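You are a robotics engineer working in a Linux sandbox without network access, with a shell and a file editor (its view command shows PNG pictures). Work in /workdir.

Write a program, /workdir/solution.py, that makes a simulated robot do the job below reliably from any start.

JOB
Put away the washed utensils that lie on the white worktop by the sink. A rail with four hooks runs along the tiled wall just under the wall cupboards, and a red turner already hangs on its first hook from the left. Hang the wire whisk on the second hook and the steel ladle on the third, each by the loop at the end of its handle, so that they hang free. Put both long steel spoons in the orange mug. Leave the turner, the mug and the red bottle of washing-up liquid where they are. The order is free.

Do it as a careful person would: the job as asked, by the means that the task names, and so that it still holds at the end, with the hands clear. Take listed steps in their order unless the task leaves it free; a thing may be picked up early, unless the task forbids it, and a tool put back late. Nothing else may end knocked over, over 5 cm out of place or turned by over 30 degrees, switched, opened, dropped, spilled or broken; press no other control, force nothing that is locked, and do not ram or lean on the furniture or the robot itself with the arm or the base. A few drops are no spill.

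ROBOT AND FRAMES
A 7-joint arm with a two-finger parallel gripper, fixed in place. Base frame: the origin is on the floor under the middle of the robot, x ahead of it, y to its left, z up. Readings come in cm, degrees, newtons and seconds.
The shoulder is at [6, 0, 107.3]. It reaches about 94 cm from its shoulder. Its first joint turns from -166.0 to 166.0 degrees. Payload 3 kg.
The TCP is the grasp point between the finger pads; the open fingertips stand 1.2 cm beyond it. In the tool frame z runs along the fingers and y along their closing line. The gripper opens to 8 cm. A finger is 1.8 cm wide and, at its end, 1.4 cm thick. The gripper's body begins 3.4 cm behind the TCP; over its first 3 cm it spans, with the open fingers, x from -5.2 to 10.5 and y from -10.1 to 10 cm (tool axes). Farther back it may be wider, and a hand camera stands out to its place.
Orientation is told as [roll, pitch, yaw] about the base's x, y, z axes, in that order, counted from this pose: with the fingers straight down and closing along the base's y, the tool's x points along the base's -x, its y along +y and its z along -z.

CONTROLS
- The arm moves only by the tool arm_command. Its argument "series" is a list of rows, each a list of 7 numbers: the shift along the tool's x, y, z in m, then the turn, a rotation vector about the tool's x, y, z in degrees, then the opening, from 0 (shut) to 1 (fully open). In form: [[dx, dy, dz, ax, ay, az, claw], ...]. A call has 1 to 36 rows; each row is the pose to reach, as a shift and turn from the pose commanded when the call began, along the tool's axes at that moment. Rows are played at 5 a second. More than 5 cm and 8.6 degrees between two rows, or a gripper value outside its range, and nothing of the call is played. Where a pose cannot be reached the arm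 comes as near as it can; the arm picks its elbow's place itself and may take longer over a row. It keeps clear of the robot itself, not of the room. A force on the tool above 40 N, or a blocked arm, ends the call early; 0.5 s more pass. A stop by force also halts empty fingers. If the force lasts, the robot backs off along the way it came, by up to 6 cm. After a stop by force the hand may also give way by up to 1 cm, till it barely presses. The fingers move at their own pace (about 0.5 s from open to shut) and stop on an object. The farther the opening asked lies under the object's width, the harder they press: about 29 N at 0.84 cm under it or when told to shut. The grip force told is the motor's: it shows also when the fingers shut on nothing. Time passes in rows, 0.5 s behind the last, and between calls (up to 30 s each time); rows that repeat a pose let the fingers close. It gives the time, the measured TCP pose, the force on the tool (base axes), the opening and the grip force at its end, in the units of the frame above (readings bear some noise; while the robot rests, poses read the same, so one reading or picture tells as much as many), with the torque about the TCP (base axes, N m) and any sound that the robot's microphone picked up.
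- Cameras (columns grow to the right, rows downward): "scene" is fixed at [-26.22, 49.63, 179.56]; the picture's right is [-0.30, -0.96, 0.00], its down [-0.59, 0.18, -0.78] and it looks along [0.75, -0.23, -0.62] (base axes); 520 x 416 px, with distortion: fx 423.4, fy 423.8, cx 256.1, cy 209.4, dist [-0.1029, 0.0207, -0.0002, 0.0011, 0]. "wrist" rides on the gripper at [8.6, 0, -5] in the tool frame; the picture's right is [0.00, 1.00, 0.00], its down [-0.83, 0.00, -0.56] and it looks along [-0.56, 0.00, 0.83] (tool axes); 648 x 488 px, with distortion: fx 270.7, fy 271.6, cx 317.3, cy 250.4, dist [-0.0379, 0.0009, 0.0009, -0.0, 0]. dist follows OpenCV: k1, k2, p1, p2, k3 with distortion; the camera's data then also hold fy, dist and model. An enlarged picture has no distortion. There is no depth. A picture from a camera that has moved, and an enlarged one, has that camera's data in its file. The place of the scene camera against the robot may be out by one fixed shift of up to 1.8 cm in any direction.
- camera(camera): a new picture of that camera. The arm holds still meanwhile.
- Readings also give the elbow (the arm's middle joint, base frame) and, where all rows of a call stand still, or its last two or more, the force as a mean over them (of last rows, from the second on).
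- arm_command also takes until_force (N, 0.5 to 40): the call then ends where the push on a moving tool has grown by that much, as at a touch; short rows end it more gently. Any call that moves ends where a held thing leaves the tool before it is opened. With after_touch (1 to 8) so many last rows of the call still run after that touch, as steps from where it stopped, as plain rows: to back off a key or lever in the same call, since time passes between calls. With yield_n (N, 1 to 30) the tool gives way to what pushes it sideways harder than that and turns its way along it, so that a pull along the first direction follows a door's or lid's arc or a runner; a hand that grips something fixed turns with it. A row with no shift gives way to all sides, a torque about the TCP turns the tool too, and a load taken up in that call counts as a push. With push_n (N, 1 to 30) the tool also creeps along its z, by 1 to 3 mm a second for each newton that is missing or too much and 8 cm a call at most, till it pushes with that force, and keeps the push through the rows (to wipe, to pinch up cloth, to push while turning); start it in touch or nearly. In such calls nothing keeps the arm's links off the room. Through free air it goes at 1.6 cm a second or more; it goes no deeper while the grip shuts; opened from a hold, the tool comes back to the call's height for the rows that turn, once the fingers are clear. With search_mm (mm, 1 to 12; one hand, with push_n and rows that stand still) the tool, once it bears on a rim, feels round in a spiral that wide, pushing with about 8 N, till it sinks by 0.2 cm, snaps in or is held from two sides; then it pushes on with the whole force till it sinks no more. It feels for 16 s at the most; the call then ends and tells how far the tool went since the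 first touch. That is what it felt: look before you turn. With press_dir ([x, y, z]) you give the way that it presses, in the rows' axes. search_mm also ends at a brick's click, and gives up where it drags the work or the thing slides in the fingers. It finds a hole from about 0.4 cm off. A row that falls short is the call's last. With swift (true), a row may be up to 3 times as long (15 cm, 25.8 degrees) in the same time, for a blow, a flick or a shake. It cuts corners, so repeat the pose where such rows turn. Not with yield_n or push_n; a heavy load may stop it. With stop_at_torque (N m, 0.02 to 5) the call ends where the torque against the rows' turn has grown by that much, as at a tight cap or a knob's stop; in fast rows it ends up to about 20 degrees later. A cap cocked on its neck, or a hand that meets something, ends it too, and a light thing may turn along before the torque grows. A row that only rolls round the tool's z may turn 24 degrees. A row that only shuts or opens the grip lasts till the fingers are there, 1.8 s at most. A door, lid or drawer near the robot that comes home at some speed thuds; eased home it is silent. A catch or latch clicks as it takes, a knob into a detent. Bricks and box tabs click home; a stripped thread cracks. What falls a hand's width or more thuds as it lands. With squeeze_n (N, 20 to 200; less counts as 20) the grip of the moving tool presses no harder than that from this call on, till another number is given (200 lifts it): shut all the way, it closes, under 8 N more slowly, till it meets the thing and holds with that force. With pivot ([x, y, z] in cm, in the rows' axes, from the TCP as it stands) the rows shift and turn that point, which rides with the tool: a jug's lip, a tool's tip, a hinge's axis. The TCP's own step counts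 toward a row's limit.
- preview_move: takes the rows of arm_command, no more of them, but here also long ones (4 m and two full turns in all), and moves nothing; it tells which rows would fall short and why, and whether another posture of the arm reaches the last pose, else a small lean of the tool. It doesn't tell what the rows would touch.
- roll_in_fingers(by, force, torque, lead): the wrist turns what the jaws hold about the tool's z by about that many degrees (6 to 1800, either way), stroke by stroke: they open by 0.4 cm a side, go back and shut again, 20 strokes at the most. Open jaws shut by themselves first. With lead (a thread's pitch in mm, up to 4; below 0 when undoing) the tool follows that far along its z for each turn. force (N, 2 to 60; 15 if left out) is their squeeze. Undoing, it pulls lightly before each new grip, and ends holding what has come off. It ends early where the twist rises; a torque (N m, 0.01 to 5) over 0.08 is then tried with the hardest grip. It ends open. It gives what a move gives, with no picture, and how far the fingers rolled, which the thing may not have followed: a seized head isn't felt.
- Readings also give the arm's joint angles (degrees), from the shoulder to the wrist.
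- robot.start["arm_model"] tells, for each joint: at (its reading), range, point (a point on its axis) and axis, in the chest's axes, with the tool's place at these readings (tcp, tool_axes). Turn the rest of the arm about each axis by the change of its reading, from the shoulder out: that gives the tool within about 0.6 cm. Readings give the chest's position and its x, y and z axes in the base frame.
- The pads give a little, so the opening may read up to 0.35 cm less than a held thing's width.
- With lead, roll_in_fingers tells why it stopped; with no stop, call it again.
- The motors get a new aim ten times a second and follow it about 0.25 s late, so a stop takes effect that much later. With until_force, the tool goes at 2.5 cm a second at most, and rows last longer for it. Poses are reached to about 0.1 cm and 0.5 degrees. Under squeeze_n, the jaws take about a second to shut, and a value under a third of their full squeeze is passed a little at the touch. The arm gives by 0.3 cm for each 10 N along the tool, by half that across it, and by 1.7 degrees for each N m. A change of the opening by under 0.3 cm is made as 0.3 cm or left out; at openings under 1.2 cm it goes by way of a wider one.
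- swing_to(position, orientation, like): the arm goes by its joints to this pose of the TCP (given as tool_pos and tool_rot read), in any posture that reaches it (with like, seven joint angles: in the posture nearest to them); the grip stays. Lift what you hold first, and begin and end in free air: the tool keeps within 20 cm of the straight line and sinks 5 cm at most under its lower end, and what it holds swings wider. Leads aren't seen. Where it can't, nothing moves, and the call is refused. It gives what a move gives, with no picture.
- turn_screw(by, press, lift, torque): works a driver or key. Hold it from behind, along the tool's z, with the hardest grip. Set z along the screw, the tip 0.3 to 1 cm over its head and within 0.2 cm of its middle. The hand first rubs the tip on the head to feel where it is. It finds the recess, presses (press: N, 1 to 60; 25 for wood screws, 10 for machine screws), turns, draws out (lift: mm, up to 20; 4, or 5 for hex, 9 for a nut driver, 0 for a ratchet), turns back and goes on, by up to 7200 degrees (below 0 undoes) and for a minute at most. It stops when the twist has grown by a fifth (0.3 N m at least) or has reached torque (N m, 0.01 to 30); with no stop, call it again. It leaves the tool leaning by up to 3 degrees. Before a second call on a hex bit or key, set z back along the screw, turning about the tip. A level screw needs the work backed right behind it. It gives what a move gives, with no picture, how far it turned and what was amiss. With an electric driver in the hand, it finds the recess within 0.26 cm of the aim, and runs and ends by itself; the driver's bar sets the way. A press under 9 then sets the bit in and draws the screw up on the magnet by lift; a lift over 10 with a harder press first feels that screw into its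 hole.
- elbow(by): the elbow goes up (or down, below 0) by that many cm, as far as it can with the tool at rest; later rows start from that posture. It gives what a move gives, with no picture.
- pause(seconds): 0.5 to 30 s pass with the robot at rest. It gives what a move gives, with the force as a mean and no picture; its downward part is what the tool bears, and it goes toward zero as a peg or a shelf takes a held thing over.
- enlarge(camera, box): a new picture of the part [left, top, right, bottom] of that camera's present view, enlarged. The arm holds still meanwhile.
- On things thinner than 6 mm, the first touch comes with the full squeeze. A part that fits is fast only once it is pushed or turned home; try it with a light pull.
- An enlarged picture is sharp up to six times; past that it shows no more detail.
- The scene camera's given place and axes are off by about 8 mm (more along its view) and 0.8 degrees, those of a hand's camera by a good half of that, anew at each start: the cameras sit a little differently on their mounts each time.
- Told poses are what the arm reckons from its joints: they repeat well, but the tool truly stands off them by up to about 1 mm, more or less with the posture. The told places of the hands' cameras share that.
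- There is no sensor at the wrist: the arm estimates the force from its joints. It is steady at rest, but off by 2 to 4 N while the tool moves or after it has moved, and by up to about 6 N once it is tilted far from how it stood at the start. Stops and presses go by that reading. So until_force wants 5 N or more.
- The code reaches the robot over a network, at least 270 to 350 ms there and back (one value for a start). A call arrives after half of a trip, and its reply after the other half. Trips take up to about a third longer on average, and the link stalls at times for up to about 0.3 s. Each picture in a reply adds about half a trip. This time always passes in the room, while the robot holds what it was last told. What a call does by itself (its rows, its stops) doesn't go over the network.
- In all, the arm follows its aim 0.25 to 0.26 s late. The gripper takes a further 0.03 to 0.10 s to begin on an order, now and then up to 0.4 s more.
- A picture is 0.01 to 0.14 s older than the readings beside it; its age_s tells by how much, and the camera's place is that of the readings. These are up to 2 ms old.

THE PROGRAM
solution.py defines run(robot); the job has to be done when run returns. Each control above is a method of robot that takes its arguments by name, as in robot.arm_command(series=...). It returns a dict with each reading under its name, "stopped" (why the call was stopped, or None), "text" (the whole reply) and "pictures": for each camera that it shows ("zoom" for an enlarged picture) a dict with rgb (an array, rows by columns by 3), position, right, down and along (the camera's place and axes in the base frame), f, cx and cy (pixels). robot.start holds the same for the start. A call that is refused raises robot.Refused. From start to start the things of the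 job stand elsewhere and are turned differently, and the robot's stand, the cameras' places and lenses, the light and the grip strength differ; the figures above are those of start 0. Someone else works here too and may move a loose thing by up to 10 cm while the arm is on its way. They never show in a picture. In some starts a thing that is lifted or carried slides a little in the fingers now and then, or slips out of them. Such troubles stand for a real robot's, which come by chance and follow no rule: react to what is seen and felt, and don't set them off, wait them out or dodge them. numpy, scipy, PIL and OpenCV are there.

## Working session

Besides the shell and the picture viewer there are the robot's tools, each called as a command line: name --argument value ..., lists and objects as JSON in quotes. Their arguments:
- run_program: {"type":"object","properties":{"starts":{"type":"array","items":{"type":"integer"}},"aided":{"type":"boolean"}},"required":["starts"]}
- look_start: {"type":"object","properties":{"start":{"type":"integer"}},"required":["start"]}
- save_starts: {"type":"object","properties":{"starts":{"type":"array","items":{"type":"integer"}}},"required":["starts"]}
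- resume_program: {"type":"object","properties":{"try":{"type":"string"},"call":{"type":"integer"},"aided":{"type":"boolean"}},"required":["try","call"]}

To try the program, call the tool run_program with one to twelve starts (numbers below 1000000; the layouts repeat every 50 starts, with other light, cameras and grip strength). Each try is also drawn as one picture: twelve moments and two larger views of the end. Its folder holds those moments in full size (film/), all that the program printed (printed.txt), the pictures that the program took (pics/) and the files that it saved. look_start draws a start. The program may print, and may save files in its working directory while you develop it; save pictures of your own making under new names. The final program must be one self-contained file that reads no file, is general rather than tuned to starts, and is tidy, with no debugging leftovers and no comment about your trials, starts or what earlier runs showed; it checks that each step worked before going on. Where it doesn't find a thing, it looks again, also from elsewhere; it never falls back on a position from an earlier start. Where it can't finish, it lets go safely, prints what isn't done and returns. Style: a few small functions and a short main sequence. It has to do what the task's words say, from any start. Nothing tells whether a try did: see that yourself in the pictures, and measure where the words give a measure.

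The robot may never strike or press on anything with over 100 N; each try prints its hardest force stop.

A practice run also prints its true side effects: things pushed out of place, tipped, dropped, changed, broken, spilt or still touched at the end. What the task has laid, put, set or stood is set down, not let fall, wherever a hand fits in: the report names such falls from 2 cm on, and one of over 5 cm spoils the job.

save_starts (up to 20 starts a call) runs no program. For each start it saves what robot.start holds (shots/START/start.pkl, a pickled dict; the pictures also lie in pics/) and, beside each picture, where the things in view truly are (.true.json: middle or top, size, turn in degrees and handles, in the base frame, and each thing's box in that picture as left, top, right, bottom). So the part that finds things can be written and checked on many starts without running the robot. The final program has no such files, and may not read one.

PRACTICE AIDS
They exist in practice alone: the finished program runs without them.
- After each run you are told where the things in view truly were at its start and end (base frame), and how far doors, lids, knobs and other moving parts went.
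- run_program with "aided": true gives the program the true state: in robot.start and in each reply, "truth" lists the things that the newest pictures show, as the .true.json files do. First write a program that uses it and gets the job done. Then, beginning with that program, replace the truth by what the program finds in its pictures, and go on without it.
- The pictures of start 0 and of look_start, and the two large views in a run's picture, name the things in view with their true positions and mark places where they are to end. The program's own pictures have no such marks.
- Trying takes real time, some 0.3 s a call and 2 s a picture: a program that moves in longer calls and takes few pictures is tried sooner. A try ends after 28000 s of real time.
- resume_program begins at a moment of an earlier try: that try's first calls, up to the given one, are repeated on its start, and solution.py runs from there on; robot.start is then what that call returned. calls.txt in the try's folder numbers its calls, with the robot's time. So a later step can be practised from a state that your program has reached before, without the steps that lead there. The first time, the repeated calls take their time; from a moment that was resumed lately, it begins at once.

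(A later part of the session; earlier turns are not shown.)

View /workdir/v/a.png

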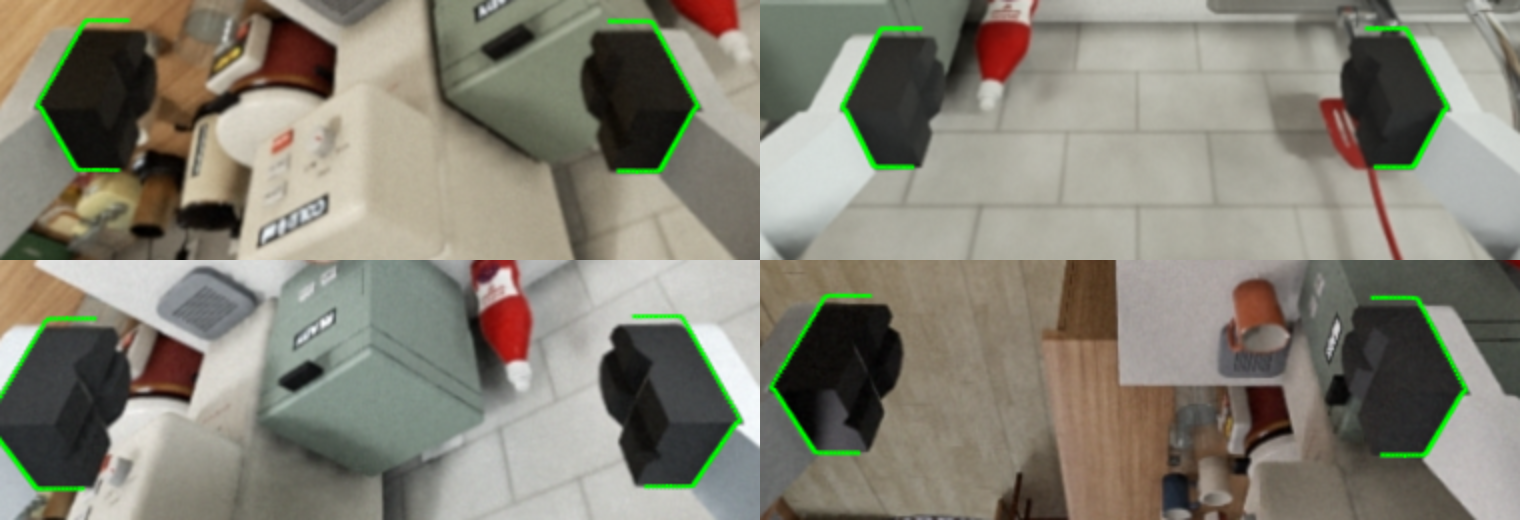

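```bash
cd /workdir && ls -la . src dev runs && cat src/a_geometry.py src/b_model.py
```

```text
.:
total 64
drwxr-xr-x  9 agent agent  4096 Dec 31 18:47 .
drwxr-xr-x 22 root  root   4096 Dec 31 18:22 ..
drwxr-xr-x  2 agent agent  4096 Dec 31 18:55 dev
drwxr-xr-x  2 agent agent  4096 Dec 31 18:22 pics
drwxr-xr-x 10 agent agent  4096 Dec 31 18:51 runs
drwxr-xr-x 42 agent agent  4096 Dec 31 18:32 shots
-rw-r--r--  1 agent agent 27486 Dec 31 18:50 solution.py
drwxr-xr-x  2 agent agent  4096 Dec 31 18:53 src
drwxr-xr-x  3 agent agent  4096 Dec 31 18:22 start0
drwxr-xr-x  2 agent agent  4096 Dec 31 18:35 v

dev:
total 68
drwxr-xr-x 2 agent agent 4096 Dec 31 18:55 .
drwxr-xr-x 9 agent agent 4096 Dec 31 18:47 ..
-rw-r--r-- 1 agent agent 2695 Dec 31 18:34 base0.py
-rw-r--r-- 1 agent agent  878 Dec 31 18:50 dbg.py
-rw-r--r-- 1 agent agent 2328 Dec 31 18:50 env.py
-rw-r--r-- 1 agent agent 1173 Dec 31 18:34 ex1.py
-rw-r--r-- 1 agent agent 1042 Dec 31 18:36 ex2.py
-rw-r--r-- 1 agent agent 1650 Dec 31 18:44 ex3.py
-rw-r--r-- 1 agent agent 1494 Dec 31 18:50 ex4.py
-rw-r--r-- 1 agent agent 1911 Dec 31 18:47 hang1.py
-rw-r--r-- 1 agent agent  900 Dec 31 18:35 mont.py
-rw-r--r-- 1 agent agent 1892 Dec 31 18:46 rect.py
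-rw-r--r-- 1 agent agent  951 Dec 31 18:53 t_cal.py
-rw-r--r-- 1 agent agent  557 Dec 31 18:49 t_kitchen.py
-rw-r--r-- 1 agent agent  555 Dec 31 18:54 t_pad.py
-rw-r--r-- 1 agent agent 1080 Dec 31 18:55 t_pad2.py
-rw-r--r-- 1 agent agent  641 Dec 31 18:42 truth.py

runs:
total 40
drwxr-xr-x 10 agent agent 4096 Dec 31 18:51 .
drwxr-xr-x  9 agent agent 4096 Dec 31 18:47 ..
drwxr-xr-x  3 agent agent 4096 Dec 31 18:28 002_start1
drwxr-xr-x  4 agent agent 4096 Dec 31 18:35 004_start3
drwxr-xr-x  4 agent agent 4096 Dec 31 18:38 005_start2
drwxr-xr-x  4 agent agent 4096 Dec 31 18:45 006_start2
drwxr-xr-x  4 agent agent 4096 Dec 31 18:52 007_start10
drwxr-xr-x  4 agent agent 4096 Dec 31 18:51 007_start18
drwxr-xr-x  4 agent agent 4096 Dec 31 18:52 007_start2
drwxr-xr-x  4 agent agent 4096 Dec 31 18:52 007_start7

src:
total 44
drwxr-xr-x 2 agent agent 4096 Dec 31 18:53 .
drwxr-xr-x 9 agent agent 4096 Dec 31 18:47 ..
-rw-r--r-- 1 agent agent 1966 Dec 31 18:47 a_geometry.py
-rw-r--r-- 1 agent agent 5495 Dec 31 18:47 b_model.py
-rw-r--r-- 1 agent agent 9986 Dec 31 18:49 c_arm.py
-rw-r--r-- 1 agent agent 7667 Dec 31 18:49 d_view.py
-rw-r--r-- 1 agent agent 1747 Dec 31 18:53 e_calib.py
"""Hang the whisk and the ladle on their hooks and stand both long spoons in the mug.

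Lengths are in cm, angles in degrees and poses are 4 x 4 matrices.  Once the kitchen has been found in the
pictures, all is reckoned in its frame: x towards the wall, y to the left along it, z up from the floor, with
the origin under the second hook.
"""
import itertools

import cv2
import numpy as np
from scipy import ndimage
from scipy.optimize import least_squares, minimize
from scipy.spatial.transform import Rotation

X, Y, Z = np.eye(3)
RANDOM = np.random.default_rng(0)


class Failed(Exception):
    """A step did not work."""


# ---------------------------------------------------------------- geometry

def unit(v):
    return np.asarray(v, float) / np.linalg.norm(v, axis=-1, keepdims=True)


def pose(position=(0, 0, 0), axes=np.eye(3)):
    T = np.eye(4)
    T[:3, :3], T[:3, 3] = axes, position
    return T


def turn(axis, angle):
    return pose(axes=Rotation.from_rotvec(np.asarray(axis, float) * angle, degrees=True).as_matrix())


def nudge(six):
    """The pose made of a shift and a rotation vector."""
    return pose(six[:3]) @ turn(six[3:], 1)


def as_six(T):
    return np.r_[T[:3, 3], Rotation.from_matrix(T[:3, :3]).as_rotvec(degrees=True)]


def between(A, B):
    """Pose B as seen from pose A."""
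    return np.linalg.solve(A, B)


def carry(T, points):
    return np.asarray(points, float) @ T[:3, :3].T + T[:3, 3]


def carry_balls(T, balls):
    return np.c_[carry(T, balls[:, :3]), balls[:, 3]]


def ball_row(first, last, count):
    """Balls (x, y, z, radius) evenly spaced from one to another."""
    return np.linspace(first, last, count)


def glide(A, B, step, swivel):
    """Poses after A up to B, at most so many cm and degrees apart."""
    six = as_six(between(A, B))
    count = int(max(np.linalg.norm(six[:3]) / step, np.linalg.norm(six[3:]) / swivel)) + 1
    return [A @ nudge(six * (k + 1) / count) for k in range(count)]


# ---------------------------------------------------------------- the arm and the kitchen as bodies

LINKS = [(0, 0, 0), (0, 0, -90), (0, 31.6, 90), (8.25, 0, 90), (-8.25, 38.4, -90), (0, 0, 90), (8.8, 0, 90)]
SENSE, ZERO = np.array([1, 1, 1, -1, 1, -1, 1]), np.array([0, 0, 0, 0, 0, 180, 180])
LOWEST, HIGHEST = np.array([-158, -93, -158, 33, -158, -27, -203]), np.array([158, 93, 158, 160, 158, 155, 113])
SHOULDER, WRIST_TO_TCP = np.array([6, 0, 107.3]), 20.7
FINGERS_DOWN = np.diag([-1.0, 1, -1])
ARM_BALLS = {2: [(0, 0, -18, 6.2), (0, 0, -10, 6.2), (4, 2, -4, 6.2), (8.25, 5, 0, 6)],
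             3: [(0, 0, 5, 6), (-4, 4, 1, 6.2), (-8.25, 10, 0, 6.2)],
             4: [(0, 0, -22, 6), (0, 4, -18, 5), (0, 8, -13, 3.8), (0, 9, -8, 3.8), (0, 8.3, 0, 5.2), (0, 4, 0, 5.4)],
             5: [(0, 0, 0.8, 5.2), (8.8, 4.3, 0, 5.3), (8.8, -1.5, 0, 4.8)]}
HAND_BALLS = np.vstack([ball_row((0, -8.3, z, 2.1), (0, 8.3, z, 2.1), 9) for z in (-5.2, -8.2)]
                       + [[(0, 0, -13.5, 5), (0, 7.5, -12, 2.8), (0, -7.5, -12, 2.8), (-3.8, 0, -6.4, 2.9),
                           (5.5, 0, -8, 1.4), (9.4, 0, -6.2, 2.4)]])
STAND_BALLS = np.vstack([ball_row((4, 0, 80, 11), (6, 0, 107, 10), 4), ball_row((-16, 17, 76, 4), (-16, 17, 150, 4), 14),
                         ball_row((-13, 10, 155, 9), (-13, 26, 155, 9), 3)])

WORKTOP = 91.0
FRONT, RIGHT_END, WALL = -56.5, -92.0, 5.5
SINK = (-47.0, 3.0, -6.5, 46.5)
FURNITURE = np.array([                                 # boxes: lowest corner, highest corner
    [(FRONT, -300, 0), (99, 300, WORKTOP)],
    [(FRONT - 4, -300, 0), (99, 300, 86)],             # handles of the floor units
    [(WALL, -300, 0), (99, 300, 300)],
    [(-27.8, -300, 151.5), (99, 300, 300)],            # wall cupboards
    [(-32.5, -300, 155), (99, 300, 300)],              # their handles
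    [(-22.5, 18, 110), (3, 23, 128.5)],                # tap
    [(-5, 10, 91), (3, 26, 112)],
    [(-22, 32, 91), (99, 300, 128)],                   # second tap and soap
    [(-60, 50, 91), (99, 300, 135)],                   # things beyond the sink
    [(-1.5, 8.3, 119), (2, 11.7, 144)],                # turner
    [(-2, 6, 110), (2, 14, 120)],
    [(-6, -42, 91), (2, -34, 113)],                    # bottle
    [(-25.2, -67.3, 91), (99, -44.7, 115)],            # waste dryer
    [(-27, -60, 110), (-24, -52, 115)],
    [(-25, -91, 91), (99, -69.5, 132.5)],              # water purifier
    [(-38, -91, 116), (99, -69.5, 132.5)],
    [(-37.5, -88.5, 91), (99, -71.5, 93.3)],           # its tray
    [(-60, -300, 0), (99, -93, 104)],                  # things on the next table
    [(-30, -300, 0), (99, -91, 150)]])


def link_poses(base, joints):
    """For n postures, the poses of the seven links and of the tool: n x 8 x 4 x 4."""
    angles = np.radians(np.atleast_2d(joints) * SENSE + ZERO)
    T, poses = base @ pose(SHOULDER), []
    for (length, offset, twist), c, s in zip(LINKS, np.cos(angles.T), np.sin(angles.T)):
        ct, st = np.cos(np.radians(twist)), np.sin(np.radians(twist))
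        step = np.tile([[0, 0, 0, length], [0, 0, -st, -st * offset], [0, 0, ct, ct * offset], [0, 0, 0, 1]], (len(c), 1, 1))
        step[:, :3, :2] = np.array([[c, -s], [s * ct, c * ct], [s * st, c * st]]).transpose(2, 0, 1)
        T = T @ step
        poses.append(T)
    return np.stack(poses + [T @ pose(WRIST_TO_TCP * Z)], 1)


def solve_joints(base, goal, seeds, rounds=40):
    """The postures near the seeds that bring the tool to the goal, and which of them do."""
    joints = np.array(np.atleast_2d(seeds), float)
    for _ in range(rounds):
        links = link_poses(base, joints)
        tool = links[:, 7]
        miss = np.c_[(goal[:3, 3] - tool[:, :3, 3]) / 30,
                     Rotation.from_matrix(goal[:3, :3] @ tool[:, :3, :3].transpose(0, 2, 1)).as_rotvec()]
        there = np.abs(miss).max(1) < 0.002
        if there.all():
            break
        axes = links[:, :7, :3, 2] * SENSE[:, None]
        J = np.concatenate([np.cross(axes, tool[:, None, :3, 3] - links[:, :7, :3, 3]) / 30, axes], 2)
        J[((joints <= LOWEST) | (joints >= HIGHEST)) & (RANDOM.random(joints.shape) < 0.7)] = 0
        step = (J @ np.linalg.solve(J.transpose(0, 2, 1) @ J + 0.001 * np.eye(6), miss[..., None]))[..., 0]
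        step *= 0.5 / np.maximum(np.abs(step).max(1, keepdims=True), 0.5)
        joints = np.clip(joints + np.degrees(step), LOWEST, HIGHEST)
    return joints, there


def placed(poses, balls):
    """Balls that ride on each of n poses: n x balls x 4."""
    balls = np.asarray(balls, float)
    centres = balls[:, :3] @ poses[:, :3, :3].transpose(0, 2, 1) + poses[:, None, :3, 3]
    return np.concatenate([centres, np.broadcast_to(balls[:, 3:], centres.shape[:2] + (1,))], 2)


def gap_to_boxes(balls, boxes):
    outside = np.maximum(boxes[:, 0] - balls[..., None, :3], balls[..., None, :3] - boxes[:, 1])
    distance = np.linalg.norm(np.maximum(outside, 0), axis=-1) + np.minimum(outside.max(-1), 0)
    return (distance - balls[..., 3:]).min((-1, -2), initial=99)


def gap_to_balls(balls, others):
    distance = np.linalg.norm(balls[..., :, None, :3] - others[..., None, :, :3], axis=-1)
    return (distance - balls[..., :, None, 3] - others[..., None, :, 3]).min((-1, -2), initial=99)


def finger_balls(opening):
    return np.array([(x, side * (opening / 2 + y), z, r) for side in (-1, 1)
                     for x, y, z, r in ((0.3, 0.7, 0.5, 0.7), (-0.3, 0.7, 0.5, 0.7), (0, 0.7, -0.5, 0.9), (0, 1.7, -2.2, 1.2))])
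```

```bash
cd /workdir && cat src/c_arm.py
```

```text
# ---------------------------------------------------------------- moving

NO_BALLS = np.zeros((0, 4))


class Arm:
    """The robot, with what is known of the room round it."""

    def __init__(self, robot):
        self.robot = robot
        self.base = np.eye(4)                          # the robot's place in the kitchen
        self.mount = np.eye(4)                         # the hand camera's true place, seen from its told one
        self.clutter = {}                              # balls round each loose thing, by name
        self.load = NO_BALLS                           # balls round the held thing, in the tool's frame
        self.reading = robot.start
        self.told = self.measured()                    # the pose last commanded, in the robot's frame
        self.opening = min(8.0, self.width)

    def measured(self):
        axes = Rotation.from_euler("xyz", self.reading["tool_rot"], degrees=True).as_matrix() @ FINGERS_DOWN
        return pose(self.reading["tool_pos"], axes)

    tool = property(lambda self: self.base @ self.measured())
    aim = property(lambda self: self.base @ self.told)
    joints = property(lambda self: np.array(self.reading["joint angles"], float))
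    width = property(lambda self: self.reading["gripper_width"])

    def gaps(self, joints, opening=None, load=None):
        """For each posture, the room left round the arm and hand, round the fingers and round the load."""
        links = link_poses(self.base, joints)
        limbs = {k: placed(links[:, k], balls) for k, balls in ARM_BALLS.items()}
        hand = placed(links[:, 7], HAND_BALLS)
        fingers = placed(links[:, 7], finger_balls(self.opening if opening is None else opening))
        held = placed(links[:, 7], self.load if load is None else load)
        stand = carry_balls(self.base, STAND_BALLS)
        around = np.vstack([stand[4:], *self.clutter.values()])
        trunk = np.concatenate([limbs[2], placed(links[:, 0], [(0, 0, 0, 10)]), placed(np.tile(np.eye(4), (len(links), 1, 1)), stand[:4])], 1)
        body, fingers_gap, held_gap = (np.minimum(gap_to_boxes(part, FURNITURE), gap_to_balls(part, around))
                                       for part in (np.concatenate([*limbs.values(), hand], 1), fingers, held))
        body = np.minimum(body, gap_to_balls(np.concatenate([limbs[5], hand, fingers], 1), trunk) - 1)
        held_gap = np.minimum(held_gap, gap_to_balls(held, np.concatenate([trunk, limbs[3], limbs[4]], 1)))
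        return body, fingers_gap, held_gap

    def room(self, joints, **hand):
        return np.min(self.gaps(joints, **hand), 0)

    def postures(self, goal, count=24):
        """Postures that put the tool at the goal, the handiest first."""
        seeds = RANDOM.uniform(LOWEST, HIGHEST, (count, 7))
        reach = carry(np.linalg.inv(self.base), goal[:3, 3]) - SHOULDER
        seeds[:, :3] = RANDOM.normal((np.degrees(np.arctan2(reach[1], reach[0])), 10, 0), (20, 25, 20), (count, 3))
        seeds[0] = self.joints
        joints, there = solve_joints(self.base, goal, np.clip(seeds, LOWEST, HIGHEST))
        joints = joints[there]
        return joints[np.argsort(self.strain(joints) + np.abs(joints - self.joints).mean(1) / 100)]

    def strain(self, joints):
        """How near postures are to the joints' limits, to a straight wrist and to a dropped elbow."""
        slack = np.minimum(joints - LOWEST, HIGHEST - joints)
        elbow = link_poses(self.base, joints)[:, 3, 2, 3]
        return np.exp(-slack / 8).sum(1) + np.exp(-(joints[:, 5] / 12) ** 2) / 2 + (140 - elbow) / 25

    def follow(self, joints, poses):
        """The postures that a posture passes through along the poses, or None where it can't."""
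        path = [joints]
        for goal in poses:
            joints, there = solve_joints(self.base, goal, path[-1])
            if not there[0] or np.abs(joints[0] - path[-1]).max() > 35:
                return None
            path.append(joints[0])

    def route(self, goal):
        """Postures on a free way from the present one to the goal, by two random trees that grow together."""
        ends = np.array([self.joints, goal])
        at_ends = self.room(ends)

        def free(a, b):
            line = np.linspace(a, b, int(np.abs(b - a).max() / 2) + 2)
            from_ends = np.abs(line[:, None] - ends).max(2)
            return (self.room(line) > np.minimum(3, (at_ends - 0.3 + from_ends / 12).min(1))).all()

        trees = [[[ends[0]]], [[ends[1]]]]
        for attempt in range(1500):
            spread = min(attempt * 2, 70)
            sample = np.clip(ends[0] + RANDOM.random() * (ends[1] - ends[0]) + RANDOM.normal(0, spread, 7), LOWEST, HIGHEST)
            grown = []
            for tree in trees:
                branch = min(tree, key=lambda way: np.linalg.norm(way[-1] - sample))
                for node in (sample, branch[-1] + 20 * unit(sample - branch[-1] + 1e-9)):
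                    if free(branch[-1], node):
                        tree.append(branch + [node])
                        grown += [tree[-1]] * (node is sample)
                        break
            if len(grown) == 2:
                way = grown[0] + grown[1][-2::-1]
                short = [0]
                while short[-1] < len(way) - 1:
                    short.append(next(k for k in range(len(way) - 1, short[-1], -1)
                                      if k == short[-1] + 1 or free(way[short[-1]], way[k])))
                return [way[k] for k in short]
        raise Failed("no free way for the arm")

    def swing(self, start, goal, depth=0):
        """Go straight in the joints, in pieces that the robot will take as they are."""
        path = link_poses(np.eye(4), np.linspace(start, goal, 9))[:, 7]
        places = path[:, :3, 3]
        bulge = np.linalg.norm(places - np.linspace(places[0], places[-1], 9), axis=1).max()
        if bulge < 10 and places[:, 2].min() > places[[0, -1], 2].min() - 3:
            angles = Rotation.from_matrix(path[-1, :3, :3] @ FINGERS_DOWN).as_euler("xyz", degrees=True)
            try:
                self.reading = self.robot.swing_to(position=places[-1].tolist(), orientation=angles.tolist(), like=goal.tolist())
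                return self.arrived(path[-1])
            except self.robot.Refused as refusal:
                if depth > 2:
                    raise Failed(f"the arm refused a way: {refusal}")
        self.swing(start, (start + goal) / 2, depth + 1)
        self.swing((start + goal) / 2, goal, depth + 1)

    def arrived(self, told, may_stop=False):
        off = as_six(between(told, self.measured()))
        short = np.linalg.norm(off[:3]) > 0.8 or np.linalg.norm(off[3:]) > 4
        self.told = self.measured() if self.reading["stopped"] or short else told
        if (self.reading["stopped"] or short) and not may_stop:
            raise Failed(f"the arm stopped: {self.reading['stopped'] or 'short of its aim'}")

    def travel(self, goal):
        way = self.route(goal)
        for start, end in zip(way, way[1:]):
            self.swing(start, end)

    def move(self, *poses, step=4.0, swivel=8.0, openings=(), **options):
        """Take the tool through the poses in straight lines, then the fingers through the openings."""
        rows = [(T, self.opening) for A, B in zip((self.aim, *poses), poses) for T in glide(A, B, step, swivel)]
        rows += [(poses[-1] if poses else self.aim, opening) for opening in openings]
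        self.opening = rows[-1][1]
        for k in range(0, len(rows), 36):
            series = [[*(as_six(between(self.aim, T)) / (100, 100, 100, 1, 1, 1)), opening / 8] for T, opening in rows[k:k + 36]]
            self.reading = self.robot.arm_command(series=np.array(series).tolist(), **options)
            self.arrived(between(self.base, rows[k:k + 36][-1][0]), "until_force" in options)
            if self.reading["stopped"]:
                break

    def look(self, points=None, margin=1.0):
        """A picture from the hand camera, enlarged round the points if any are given."""
        if points is None:
            return View(self, self.robot.camera(camera="wrist")["pictures"]["wrist"])
        start = self.robot.start["pictures"]["wrist"]
        size = np.array(start["rgb"].shape[1::-1])
        seen = carry(np.linalg.inv(self.tool @ self.lens), np.atleast_2d(points))
        pixels = start["f"] * seen[:, :2] / seen[:, 2:] + (start["cx"], start["cy"])
        half = np.ptp(pixels, axis=0) / 2 + margin * start["f"] / seen[:, 2].min()
        half = size * np.clip((half / size).max(), 1 / 12, 0.499)
        middle = np.clip((pixels.max(0) + pixels.min(0)) / 2, half, size - half)
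        box = np.r_[middle - half, middle + half].round().astype(int).tolist()
        return View(self, self.robot.enlarge(camera="wrist", box=box)["pictures"]["zoom"])

    @property
    def lens(self):
        """The hand camera's pose in the tool's frame."""
        start = self.robot.start
        axes = Rotation.from_euler("xyz", start["tool_rot"], degrees=True).as_matrix() @ FINGERS_DOWN
        return between(pose(start["tool_pos"], axes), camera_pose(start["pictures"]["wrist"])) @ self.mount

    def face(self, target, eyes, rolls=range(0, 360, 30)):
        """Go where the hand camera looks at the target from the first of the eyes that it can get to."""
        for eye in eyes:
            along = unit(np.subtract(target, eye))
            right = unit(np.cross(along, Z + 0.01 * X))
            upright = pose(eye, np.c_[right, np.cross(along, right), along]) @ turn(X, -8)
            joints = np.vstack([self.postures(upright @ turn(carry(turn(X, 8), Z), roll) @ np.linalg.inv(self.lens), 8) for roll in rolls])
            joints = joints[self.room(joints) > 2] if len(joints) else joints
            if len(joints):
                return self.travel(joints[np.argmin(self.strain(joints) + np.abs(joints - self.joints).mean(1) / 25)])
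        raise Failed("no free place to look from")
```

```bash
cd /workdir && cat src/d_view.py src/e_calib.py
```

```text
# ---------------------------------------------------------------- seeing

def camera_pose(picture):
    axes = np.column_stack([picture[k] for k in ("right", "down", "along")])
    return pose(picture["position"], Rotation.from_matrix(axes).as_matrix())


class View:
    """A picture from the hand camera, without distortion and with the hand itself masked out."""

    def __init__(self, arm, picture):
        self.arm, self.told, self.tool, self.cache = arm, camera_pose(picture), arm.measured(), {}
        self.focal = np.array([picture["f"], picture.get("fy", picture["f"])])
        self.centre = np.array([picture["cx"], picture["cy"]])
        self.rgb = np.ascontiguousarray(picture["rgb"])
        if "dist" in picture:
            K = np.r_[np.c_[np.diag(self.focal), self.centre], [Z]]
            self.rgb = cv2.undistort(self.rgb, K, np.array(picture["dist"], float))
        self.shade = np.log(self.rgb.mean(2, dtype=np.float32) + 12)
        self.mask = np.ones(self.shade.shape, np.uint8)
        for ball in carry_balls(arm.tool, np.vstack([finger_balls(arm.width), ball_row((0, -9, -5, 2), (0, 9, -5, 2), 19)])):
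            pixel, depth = self.project(ball[:3])
            cv2.circle(self.mask, tuple(pixel.astype(int)), int((ball[3] + 0.7) * self.focal[0] / depth), 0, -1)

    pose = property(lambda self: self.arm.base @ self.told @ self.arm.mount)

    def project(self, points):
        """Pixels and depths of points."""
        seen = carry(np.linalg.inv(self.pose), points)
        return self.focal * seen[..., :2] / np.maximum(seen[..., 2:], 0.01) + self.centre, seen[..., 2]

    def sample(self, image, points):
        """What an image that goes with this view holds at a 2-D array of points; 0 out of view."""
        pixels = np.clip(self.project(points)[0], -9, 9999).astype(np.float32)
        return cv2.remap(image, pixels, None, cv2.INTER_LINEAR)

    def slopes(self, blur):
        """The gradient of the brightness, measured against the contrast nearby."""
        if blur not in self.cache:
            slope = np.dstack([ndimage.gaussian_filter(self.shade, blur, order) for order in ((0, 1), (1, 0))]) * blur
            nearby = np.sqrt(ndimage.gaussian_filter((slope ** 2).sum(2), 3 * blur))
            self.cache[blur] = slope * (self.mask / (nearby + 0.012))[..., None]
        return self.cache[blur]

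    def edge_fit(self, outline, poses, blur, flipped):
        """How well each point of an outline lies on an edge, for each of n poses: n x points.

        A row of an outline is a point on a rod's axis, the rod's direction, and its radius, whose sign picks the
        side.  The thing should be darker than its ground; the reverse counts by the factor 'flipped'."""
        seen = (np.linalg.inv(self.pose) @ poses).astype(np.float32)
        axes, outline = seen[:, :3, :3].transpose(0, 2, 1), outline.astype(np.float32)
        points = outline[:, :3] @ axes + seen[:, None, :3, 3]
        across = np.cross(outline[:, 3:6] @ axes, points)
        across /= np.linalg.norm(across, axis=2, keepdims=True) + 1e-6
        points += across * outline[:, 6:]
        pixels = self.focal * points[..., :2] / np.maximum(points[..., 2:], 0.01) + self.centre
        slope = cv2.remap(self.slopes(blur), np.clip(pixels, -9, 9999).astype(np.float32), None, cv2.INTER_LINEAR)
        outward = across[..., :2] * np.sign(outline[:, 6:]) / (np.linalg.norm(across[..., :2], axis=2, keepdims=True) + 1e-6)
        rise = (slope * outward).sum(2)
        skew = np.abs(slope[..., 0] * outward[..., 1] - slope[..., 1] * outward[..., 0])
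        return np.maximum(rise, -flipped * rise) - skew if flipped >= 0 else rise - skew


def edge(*corners, spacing=0.4):
    """The outline of an edge through the corners, with the darker side on its right as seen from above."""
    return rod(*[(*corner, 1e-4) for corner in corners], spacing=spacing, sides=(1,))


def rod(*corners, spacing=0.4, sides=(1, -1)):
    """The outline of a round rod through the corners (x, y, z, radius)."""
    corners = np.array(corners, float)
    run = np.r_[0, np.cumsum(np.linalg.norm(np.diff(corners[:, :3], axis=0), axis=1))]
    knots = np.linspace(0, run[-1], int(run[-1] / spacing) + 2)
    line = np.column_stack([np.interp(knots, run, column) for column in corners.T])
    middle, direction = (line[1:] + line[:-1]) / 2, unit(np.diff(line[:, :3], axis=0))
    return np.vstack([np.c_[middle[:, :3], direction, side * middle[:, 3]] for side in sides])


def match(views, outline, poses, blur, flipped=0.5):
    return np.mean([view.edge_fit(outline, poses, blur, flipped).mean(1) for view in views], 0)


def fit(views, outline, start, spread, blurs, flipped=0.5, count=120):
    """The pose near the start, spread by so much along and about its own axes, at which an outline matches best."""
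    spread = np.asarray(spread, float)
    mean, scatter = np.zeros(6), np.eye(6)
    for blur in blurs:
        for _ in range(6):
            draws = RANDOM.multivariate_normal(mean, scatter, count)
            draws[0] = mean
            poses = np.tile(np.eye(4), (count, 1, 1))
            poses[:, :3, 3] = draws[:, :3] * spread[:3]
            poses[:, :3, :3] = Rotation.from_rotvec(draws[:, 3:] * spread[3:], degrees=True).as_matrix()
            scores = match(views, outline, start @ poses, blur, flipped) - 0.002 * (draws ** 2).sum(1)
            best = draws[np.argsort(-scores)[:count // 8]]
            scatter = 0.15 * scatter + (best - mean).T @ (best - mean) / len(best)
            mean = best.mean(0)
    found = start @ nudge(mean * spread)
    return found, match(views, outline, found[None], blurs[-1], flipped)[0]


KITCHEN_OUTLINE = np.vstack([
    edge((FRONT, 60, WORKTOP), (FRONT, RIGHT_END, WORKTOP), (-26, RIGHT_END, WORKTOP), spacing=2),
    edge(*[(SINK[i], SINK[j], WORKTOP + 0.1) for i, j in ((1, 2), (0, 2), (0, 3), (1, 3))], spacing=1.5),
    edge((-24.5, -67, WORKTOP), (-24.5, -45, WORKTOP), spacing=1.5),
    edge((-37.3, -86, WORKTOP), (-37.3, -74, WORKTOP), spacing=1.5)])


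def find_kitchen(views):
    """The kitchen's pose in the robot's frame, by the edges of the worktop and of the sink, and how well they match."""
    grid = np.stack(np.meshgrid(np.arange(-10, 130.0), np.arange(-160, 130.0), [WORKTOP], indexing="ij"), -1)[:, :, 0]
    corner = KITCHEN_OUTLINE[:, :2].min(0)
    cells = (KITCHEN_OUTLINE[:, :2] - corner).round().astype(int)
    stencil = np.zeros((*cells.max(0) + 1, 2), np.float32)
    stencil[cells[:, 0], cells[:, 1]] = np.cross(Z, KITCHEN_OUTLINE[:, 3:6])[:, :2]
    guesses = []
    for yaw in np.arange(-60, 150, 1.5):
        slopes = 0
        for view in views:
            shade, mask = (view.sample(image, carry(turn(Z, yaw), grid)) for image in (view.shade, view.mask))
            slope = np.dstack([ndimage.gaussian_filter(shade, 0.8, order) for order in ((1, 0), (0, 1))])
            slope *= cv2.erode(mask, np.ones((7, 7)))[..., None] / (np.linalg.norm(slope, axis=2, keepdims=True) + 0.02)
            slopes = slopes + slope * np.abs(slope)
        _, score, _, (j, i) = cv2.minMaxLoc(cv2.matchTemplate(slopes, stencil, cv2.TM_CCORR))
        guesses.append((score, turn(Z, yaw) @ pose((*grid[i, j, :2] - corner, 0))))
    guesses.sort(key=lambda guess: -guess[0])
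    return max((refine_kitchen(views, guess) for _, guess in guesses[:4]), key=lambda found: found[1])


def refine_kitchen(views, guess):
    middle = pose((-45, -20, 0))
    outline = KITCHEN_OUTLINE - np.r_[middle[:3, 3], np.zeros(4)]
    found, score = fit(views, outline, guess @ middle, (0.8, 0.8, 0, 0, 0, 0.8), (2.5, 1.2), flipped=0)
    return found @ np.linalg.inv(middle), score


def calibrate(arm, views):
    """Find how the hand camera truly sits: the rays to a spot seen in two pictures have to meet."""
    sift, spots = cv2.SIFT_create(contrastThreshold=0.01), []
    for view in views:
        keys, looks = sift.detectAndCompute(cv2.cvtColor(view.rgb, cv2.COLOR_RGB2GRAY), view.mask)
        pixels = np.array([key.pt for key in keys]) - 0.25
        spots.append((unit(np.c_[(pixels - view.centre) / view.focal, np.ones(len(keys))]), looks))
    pairs = []
    for (a, (rays_a, looks_a)), (b, (rays_b, looks_b)) in itertools.combinations(zip(views, spots), 2):
        twins = [m for m, n in cv2.BFMatcher().knnMatch(looks_a, looks_b, k=2) if m.distance < 0.8 * n.distance]
        pairs.append((a, b, rays_a[[m.queryIdx for m in twins]], rays_b[[m.trainIdx for m in twins]]))

    def misses(six):
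        out = []
        for a, b, rays_a, rays_b in pairs:
            step = between(a.told @ nudge(six), b.told @ nudge(six))
            planes_a, planes_b = np.cross(step[:3, 3], rays_a), np.cross(step[:3, 3], rays_b @ step[:3, :3].T)
            out.append(270 * (rays_a * planes_b).sum(1) / np.sqrt((planes_a ** 2 + planes_b ** 2).sum(1)))
        return np.concatenate(out + [six])

    six = np.zeros(6)
    for scale in (3, 1, 0.4):
        six = least_squares(misses, six, loss="cauchy", f_scale=scale).x
    arm.mount = nudge(six)
    return int((np.abs(misses(six)) < 0.6).sum())


SEAT = 142.3                                           # height of the middle of the wire that things hang on
HOOK_WIRE = np.array([(-1.4, 0, 1.9), (-1.4, 0, 0.6), (-1.2, 0, 0.2), (-0.75, 0, 0), (0.75, 0, 0), (1.2, 0, 0.2), (1.4, 0, 0.6), (1.4, 0, 5)])
HOOK_OUTLINE = rod(*np.c_[HOOK_WIRE, np.full(8, 0.19)], spacing=0.1)
```

```bash
cd /workdir && cat dev/env.py dev/dbg.py dev/mont.py dev/ex4.py dev/t_pad2.py dev/hang1.py
```

```text
import sys,glob,pickle,json,time,types
sys.path.insert(0,'/workdir/dev')
from mont import mont
for _f in sorted(glob.glob('/workdir/src/[a-y]_*.py')): exec(compile(open(_f).read(),_f,'exec'))
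np.set_printoptions(precision=2,suppress=True,linewidth=200)
def L(f): return pickle.load(open(f,'rb'))
def things0(s):
    T={}
    for c in ('scene','wrist'):
        for t in json.load(open(f'/workdir/shots/{s}/pics/000_{c}.true.json'))['things']:
            T[(t['name'],tuple(t.get('centre',[0])))]=t
    return list(T.values())
def true_kitchen(ts):
    for t in ts:
        if 'hook' in t['name'] and 'top' in t:
            K=pose((*t['top'][:2],0))@turn(Z,t['yaw']+90)
            return K@pose(10*Y) if 'third' in t['name'] else K
def fake_arm(start): return Arm(types.SimpleNamespace(start=start))
def draw(view,outline,T,im=None,col=(0,255,0),rad=1):
    im=view.rgb.copy() if im is None else im
    P=carry(T,outline[:,:3]); t=outline[:,3:6]@T[:3,:3].T
    P=P+unit(np.cross(t,P-view.pose[:3,3]))*outline[:,6:]
    for p in view.project(P)[0]:
        if np.abs(p).max()<3000: cv2.circle(im,(int(p[0]*16),int(p[1]*16)),int(rad*16),col,-1,cv2.LINE_AA,4)
    return im
def load_run(d):
    arm=fake_arm(L(d+'/start.pkl')); vs=[]
    for f in sorted(glob.glob(d+'/view*.pkl')):
        r=L(f); p=r['pic']; p['rgb']=cv2.imdecode(p['rgb'],1); arm.reading=r['reading']; arm.base=r['base']; arm.mount=r['mount']
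        v=View(arm,p); v.tag=r['tag']; v.reading=r['reading']; v.base0=r['base']; v.mount0=r['mount']; vs.append(v)
    return arm,vs
def rectv(view,T,xr,yr,ppc=60,gain=1,grid=1):
    xs=np.arange(xr[0],xr[1],1/ppc); ys=np.arange(yr[1],yr[0],-1/ppc)
    P=carry(T,np.stack([*np.meshgrid(xs,ys),np.zeros((len(ys),len(xs)))],-1))
    im=np.clip(view.sample(view.rgb,P)*float(gain),0,255).astype(np.uint8); ov=im.copy()
    if grid:
      for x in np.arange(np.ceil(xr[0]/grid)*grid,xr[1],grid):
        A=int(round((x-xr[0])*ppc)); cv2.line(ov,(A,0),(A,im.shape[0]),(0,255,255),1)
        for o in (im,ov): cv2.putText(o,'%g'%x,(A+2,12),0,.4,(255,0,0),1)
      for y in np.arange(np.ceil(yr[0]/grid)*grid,yr[1],grid):
        B=int(round((yr[1]-y)*ppc)); cv2.line(ov,(0,B),(im.shape[1],B),(0,255,255),1)
        for o in (im,ov): cv2.putText(o,'%g'%y,(2,B-2),0,.4,(255,0,0),1)
    return cv2.addWeighted(im,.7,ov,.3,0)

import pickle, time
np.set_printoptions(precision=2,suppress=True,linewidth=200)
_N=[0]; TAG=['']
_vinit=View.__init__
def _view_init(self,arm,picture):
    _vinit(self,arm,picture)
    p=dict(picture); p['rgb']=cv2.imencode('.png',np.ascontiguousarray(picture['rgb']))[1]
    r={k:v for k,v in arm.reading.items() if k not in('pictures',)}
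    if _N[0]==0:
        s=dict(arm.robot.start); s['pictures']={'wrist':dict(s['pictures']['wrist'])}; pickle.dump(s,open('start.pkl','wb'))
    import sys
    f=sys._getframe(1); names=[]
    while f is not None and len(names)<3:
        if f.f_code.co_name not in('look','<listcomp>','<genexpr>','_w'): names.append(f.f_code.co_name)
        f=f.f_back
    self.index=_N[0]
    pickle.dump(dict(pic=p,reading=r,base=arm.base,mount=arm.mount,tag=TAG[0] or names[0]),open('view%03d.pkl'%_N[0],'wb')); _N[0]+=1
View.__init__=_view_init
import sys,pickle,numpy as np,cv2
from PIL import Image
def load(f):
    return pickle.load(open(f,'rb'))['rgb'] if f.endswith('.pkl') else np.array(Image.open(f).convert('RGB'))
def mont(ims,out,cols=3,w=640,h=None,labels=None):
    h=h or int(w*ims[0].shape[0]/ims[0].shape[1]); rows=(len(ims)+cols-1)//cols
    M=np.zeros((rows*h,cols*w,3),np.uint8)
    for i,im in enumerate(ims):
        if im.ndim==2: im=np.dstack([im]*3)
        s=min(w/im.shape[1],h/im.shape[0]); im=cv2.resize(np.ascontiguousarray(im),None,fx=s,fy=s,interpolation=cv2.INTER_AREA if s<1 else cv2.INTER_CUBIC)[:h,:w]
        if labels: im=cv2.putText(im.copy(),str(labels[i]),(4,14),0,.5,(255,255,0),1)
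        M[i//cols*h:i//cols*h+im.shape[0],i%cols*w:i%cols*w+im.shape[1]]=im
    Image.fromarray(M).save(out)
if __name__=='__main__':
    mont([load(f) for f in sys.argv[4:]],sys.argv[1],int(sys.argv[2]),int(sys.argv[3]))
def run(robot):
    arm=Arm(robot); t0=time.time()
    K,sc=find_kitchen([View(arm,robot.start['pictures']['wrist'])]); arm.base=np.linalg.inv(K)
    TAG[0]='survey'
    for eye,target,rolls in (((-52,-10,134),(-34,-22,91),(120,150,90)),((-52,-40,134),(-35,-42,91),(180,210,150)),((-55,-64,126),(-36,-50,91),(240,270,210))):
        arm.face(target,[eye,np.add(eye,(-5,0,-4)),np.add(eye,(0,8,-4))],rolls); arm.look(); print(arm.joints,arm.reading['time_s'],time.time()-t0)
    TAG[0]='hook'
    for eye in ((-27,2,130),(-20,-20,131)):
        arm.face((0,-5,144),[np.add(eye,(-k,0,-k/2)) for k in (0,3,6,9)]); print(arm.joints,arm.reading['time_s'],time.time()-t0)
        arm.look([(0,12,143),(0,-22,148)],2)
        for y in (0,-10): arm.look([(-1.4,y,142),(1.4,y,148)],2)
    for t in robot.start['truth']:
        if t['name'] not in ('whisk','ladle','long spoon'): continue
        T=arm.base@pose(t['centre'])@turn(Z,t['yaw']); TAG[0]=t['name']
        if t['name']=='long spoon': T=T@turn(Z,90)
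        c=T[:3,3]; L=t['size'][0]/2 if t['name']!='long spoon' else 10.5
        ends=carry(T,[(-L,0,0),(L,0,0)]); ends[:,2]=92
        arm.face(c,[c+(-k,0,28) for k in (0,4,8,12)]); arm.look(ends,2)
        if t['name']=='long spoon': continue
        e=ends[0]
        for side in (-1,1):
            arm.face(e,[e+T[:3,1]*side*k+T[:3,0]*3+(0,0,h) for k,h in ((13,15),(10,17),(7,19),(4,20))]); arm.look([e,e+3*T[:3,0]],1.5); arm.look(ends,2)
    print(arm.reading['time_s'],time.time()-t0)
from env import *
def pad_outline(w,top=1.12,back=-0.5,th=0.85,hx=0.88,th2=0.8):
    out=[]
    for s in (1,-1):
        c=[(hx,w/2+0.1,top),(hx,w/2+th,top),(hx,w/2+th,back),(hx,w/2+th2,back),(-hx,w/2+th2,back),(-hx,w/2+.1,back)]
        c=np.array(c)*(1,s,1)
        out.append(edge(*(c[::-1] if s<0 else c),spacing=0.06))
    return np.vstack(out)
def fitpad(arm,v,O):
    v.mask[:]=1
    C=pose(axes=arm.lens[:3,:3]); O=np.c_[O[:,:3]@C[:3,:3],O[:,3:6]@C[:3,:3],O[:,6]]
    T,sc=fit([v],O,arm.base@v.tool@C,(.35,.35,.35,0,0,.6),(6,3,1.5,1),flipped=0,count=200)
    return T@np.linalg.inv(C),sc
if __name__=='__main__':
  res=[];ims=[]
  for s in range(40):
    arm=fake_arm(L(f'/workdir/shots/{s}/start.pkl')); v=View(arm,arm.reading['pictures']['wrist']); O=pad_outline(arm.width)
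    T,sc=fitpad(arm,v,O); e=as_six(between(arm.tool,T)); res.append([*e,sc])
    if s in(0,3,12,26): ims.append(cv2.resize(draw(v,O,T,rad=.5)[310:440,130:510],None,fx=2,fy=2))
  res=np.array(res); print(res[:12]); print(res.mean(0),res.std(0),res[:,6].min())
  mont(ims,'/workdir/v/a.png',2,760)
exec(open('/workdir/src/a_geometry.py').read()); exec(open('/workdir/src/b_model.py').read())
np.set_printoptions(precision=2,suppress=True,linewidth=200)
def stand(yaw,hu,hv): return pose((-hu,-hv,0))@turn(Z,-yaw)
STANDS={'24':stand(90,91.5,-5),'28':stand(0,96.5,0),'4':stand(45,91.5,15),'1':stand(45,86.5,30),'10':stand(45,81.5,45),'19':stand(45,81.5,5),'2':stand(0,86.5,5),'27':stand(45,86.5,0)}
def thing_pose(p,zeta,phi,rho):
    # object frame: x=a (to the loop), z=w(up when lying), y=n
    return pose(p)@turn(Z,zeta)@turn(Y,-phi)@turn(X,90+rho)
def grip(d,beta):
    # tool in object frame
    return pose((-d,0,0))@turn(X,180)@turn(Y,90-beta)
def reach(base,T):
    S=carry(base,SHOULDER); W=T[:3,3]-20.7*T[:3,2]-S; h=W@T[:3,2]; r=np.sqrt(W@W-h*h)
    return np.hypot(h,abs(r-8.8))
def armgap(base,q,opening=2.1):
    Lk=link_poses(base,q)
    arm=np.concatenate([placed(Lk[:,k],b) for k,b in ARM_BALLS.items()],1)
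    hand=placed(Lk[:,7],np.vstack([HAND_BALLS,finger_balls(opening)]))
    return gap_to_boxes(arm,FURNITURE),gap_to_boxes(hand,FURNITURE)
if __name__=='__main__':
  for d,beta in ((7.5,70),(8.5,65)):
    G=grip(d,beta); print('d,beta',d,beta)
    print('threading: zeta,phi,rho -> hand gap, reach for stands')
    for zeta in (0,-20,-40,-60):
      for phi,rho in ((0,20),(0,35),(8,20),(8,30)):
        T=thing_pose((-1.4,0,144.8),zeta,phi,rho)@G
        print(zeta,phi,rho,'%.1f'%gap_to_boxes(placed(T[None],HAND_BALLS),FURNITURE)[0],np.array([reach(b,T) for b in STANDS.values()]))
    print('final')
    for zeta,phi,rho in ((0,60,0),(0,60,-20),(0,60,-40),(0,75,-40),(-20,60,-20),(-40,60,0),(-40,60,-20),(-40,45,0),(-40,75,0),(-60,75,20),(-60,60,20)):
        T=thing_pose((-.5,0,142.3),zeta,phi,rho)@G
        print(zeta,phi,rho,'%.1f'%gap_to_boxes(placed(T[None],HAND_BALLS),FURNITURE)[0],np.array([reach(b,T) for b in STANDS.values()]), 'wire in obj',(T@np.linalg.inv(G))[0,:3])
```

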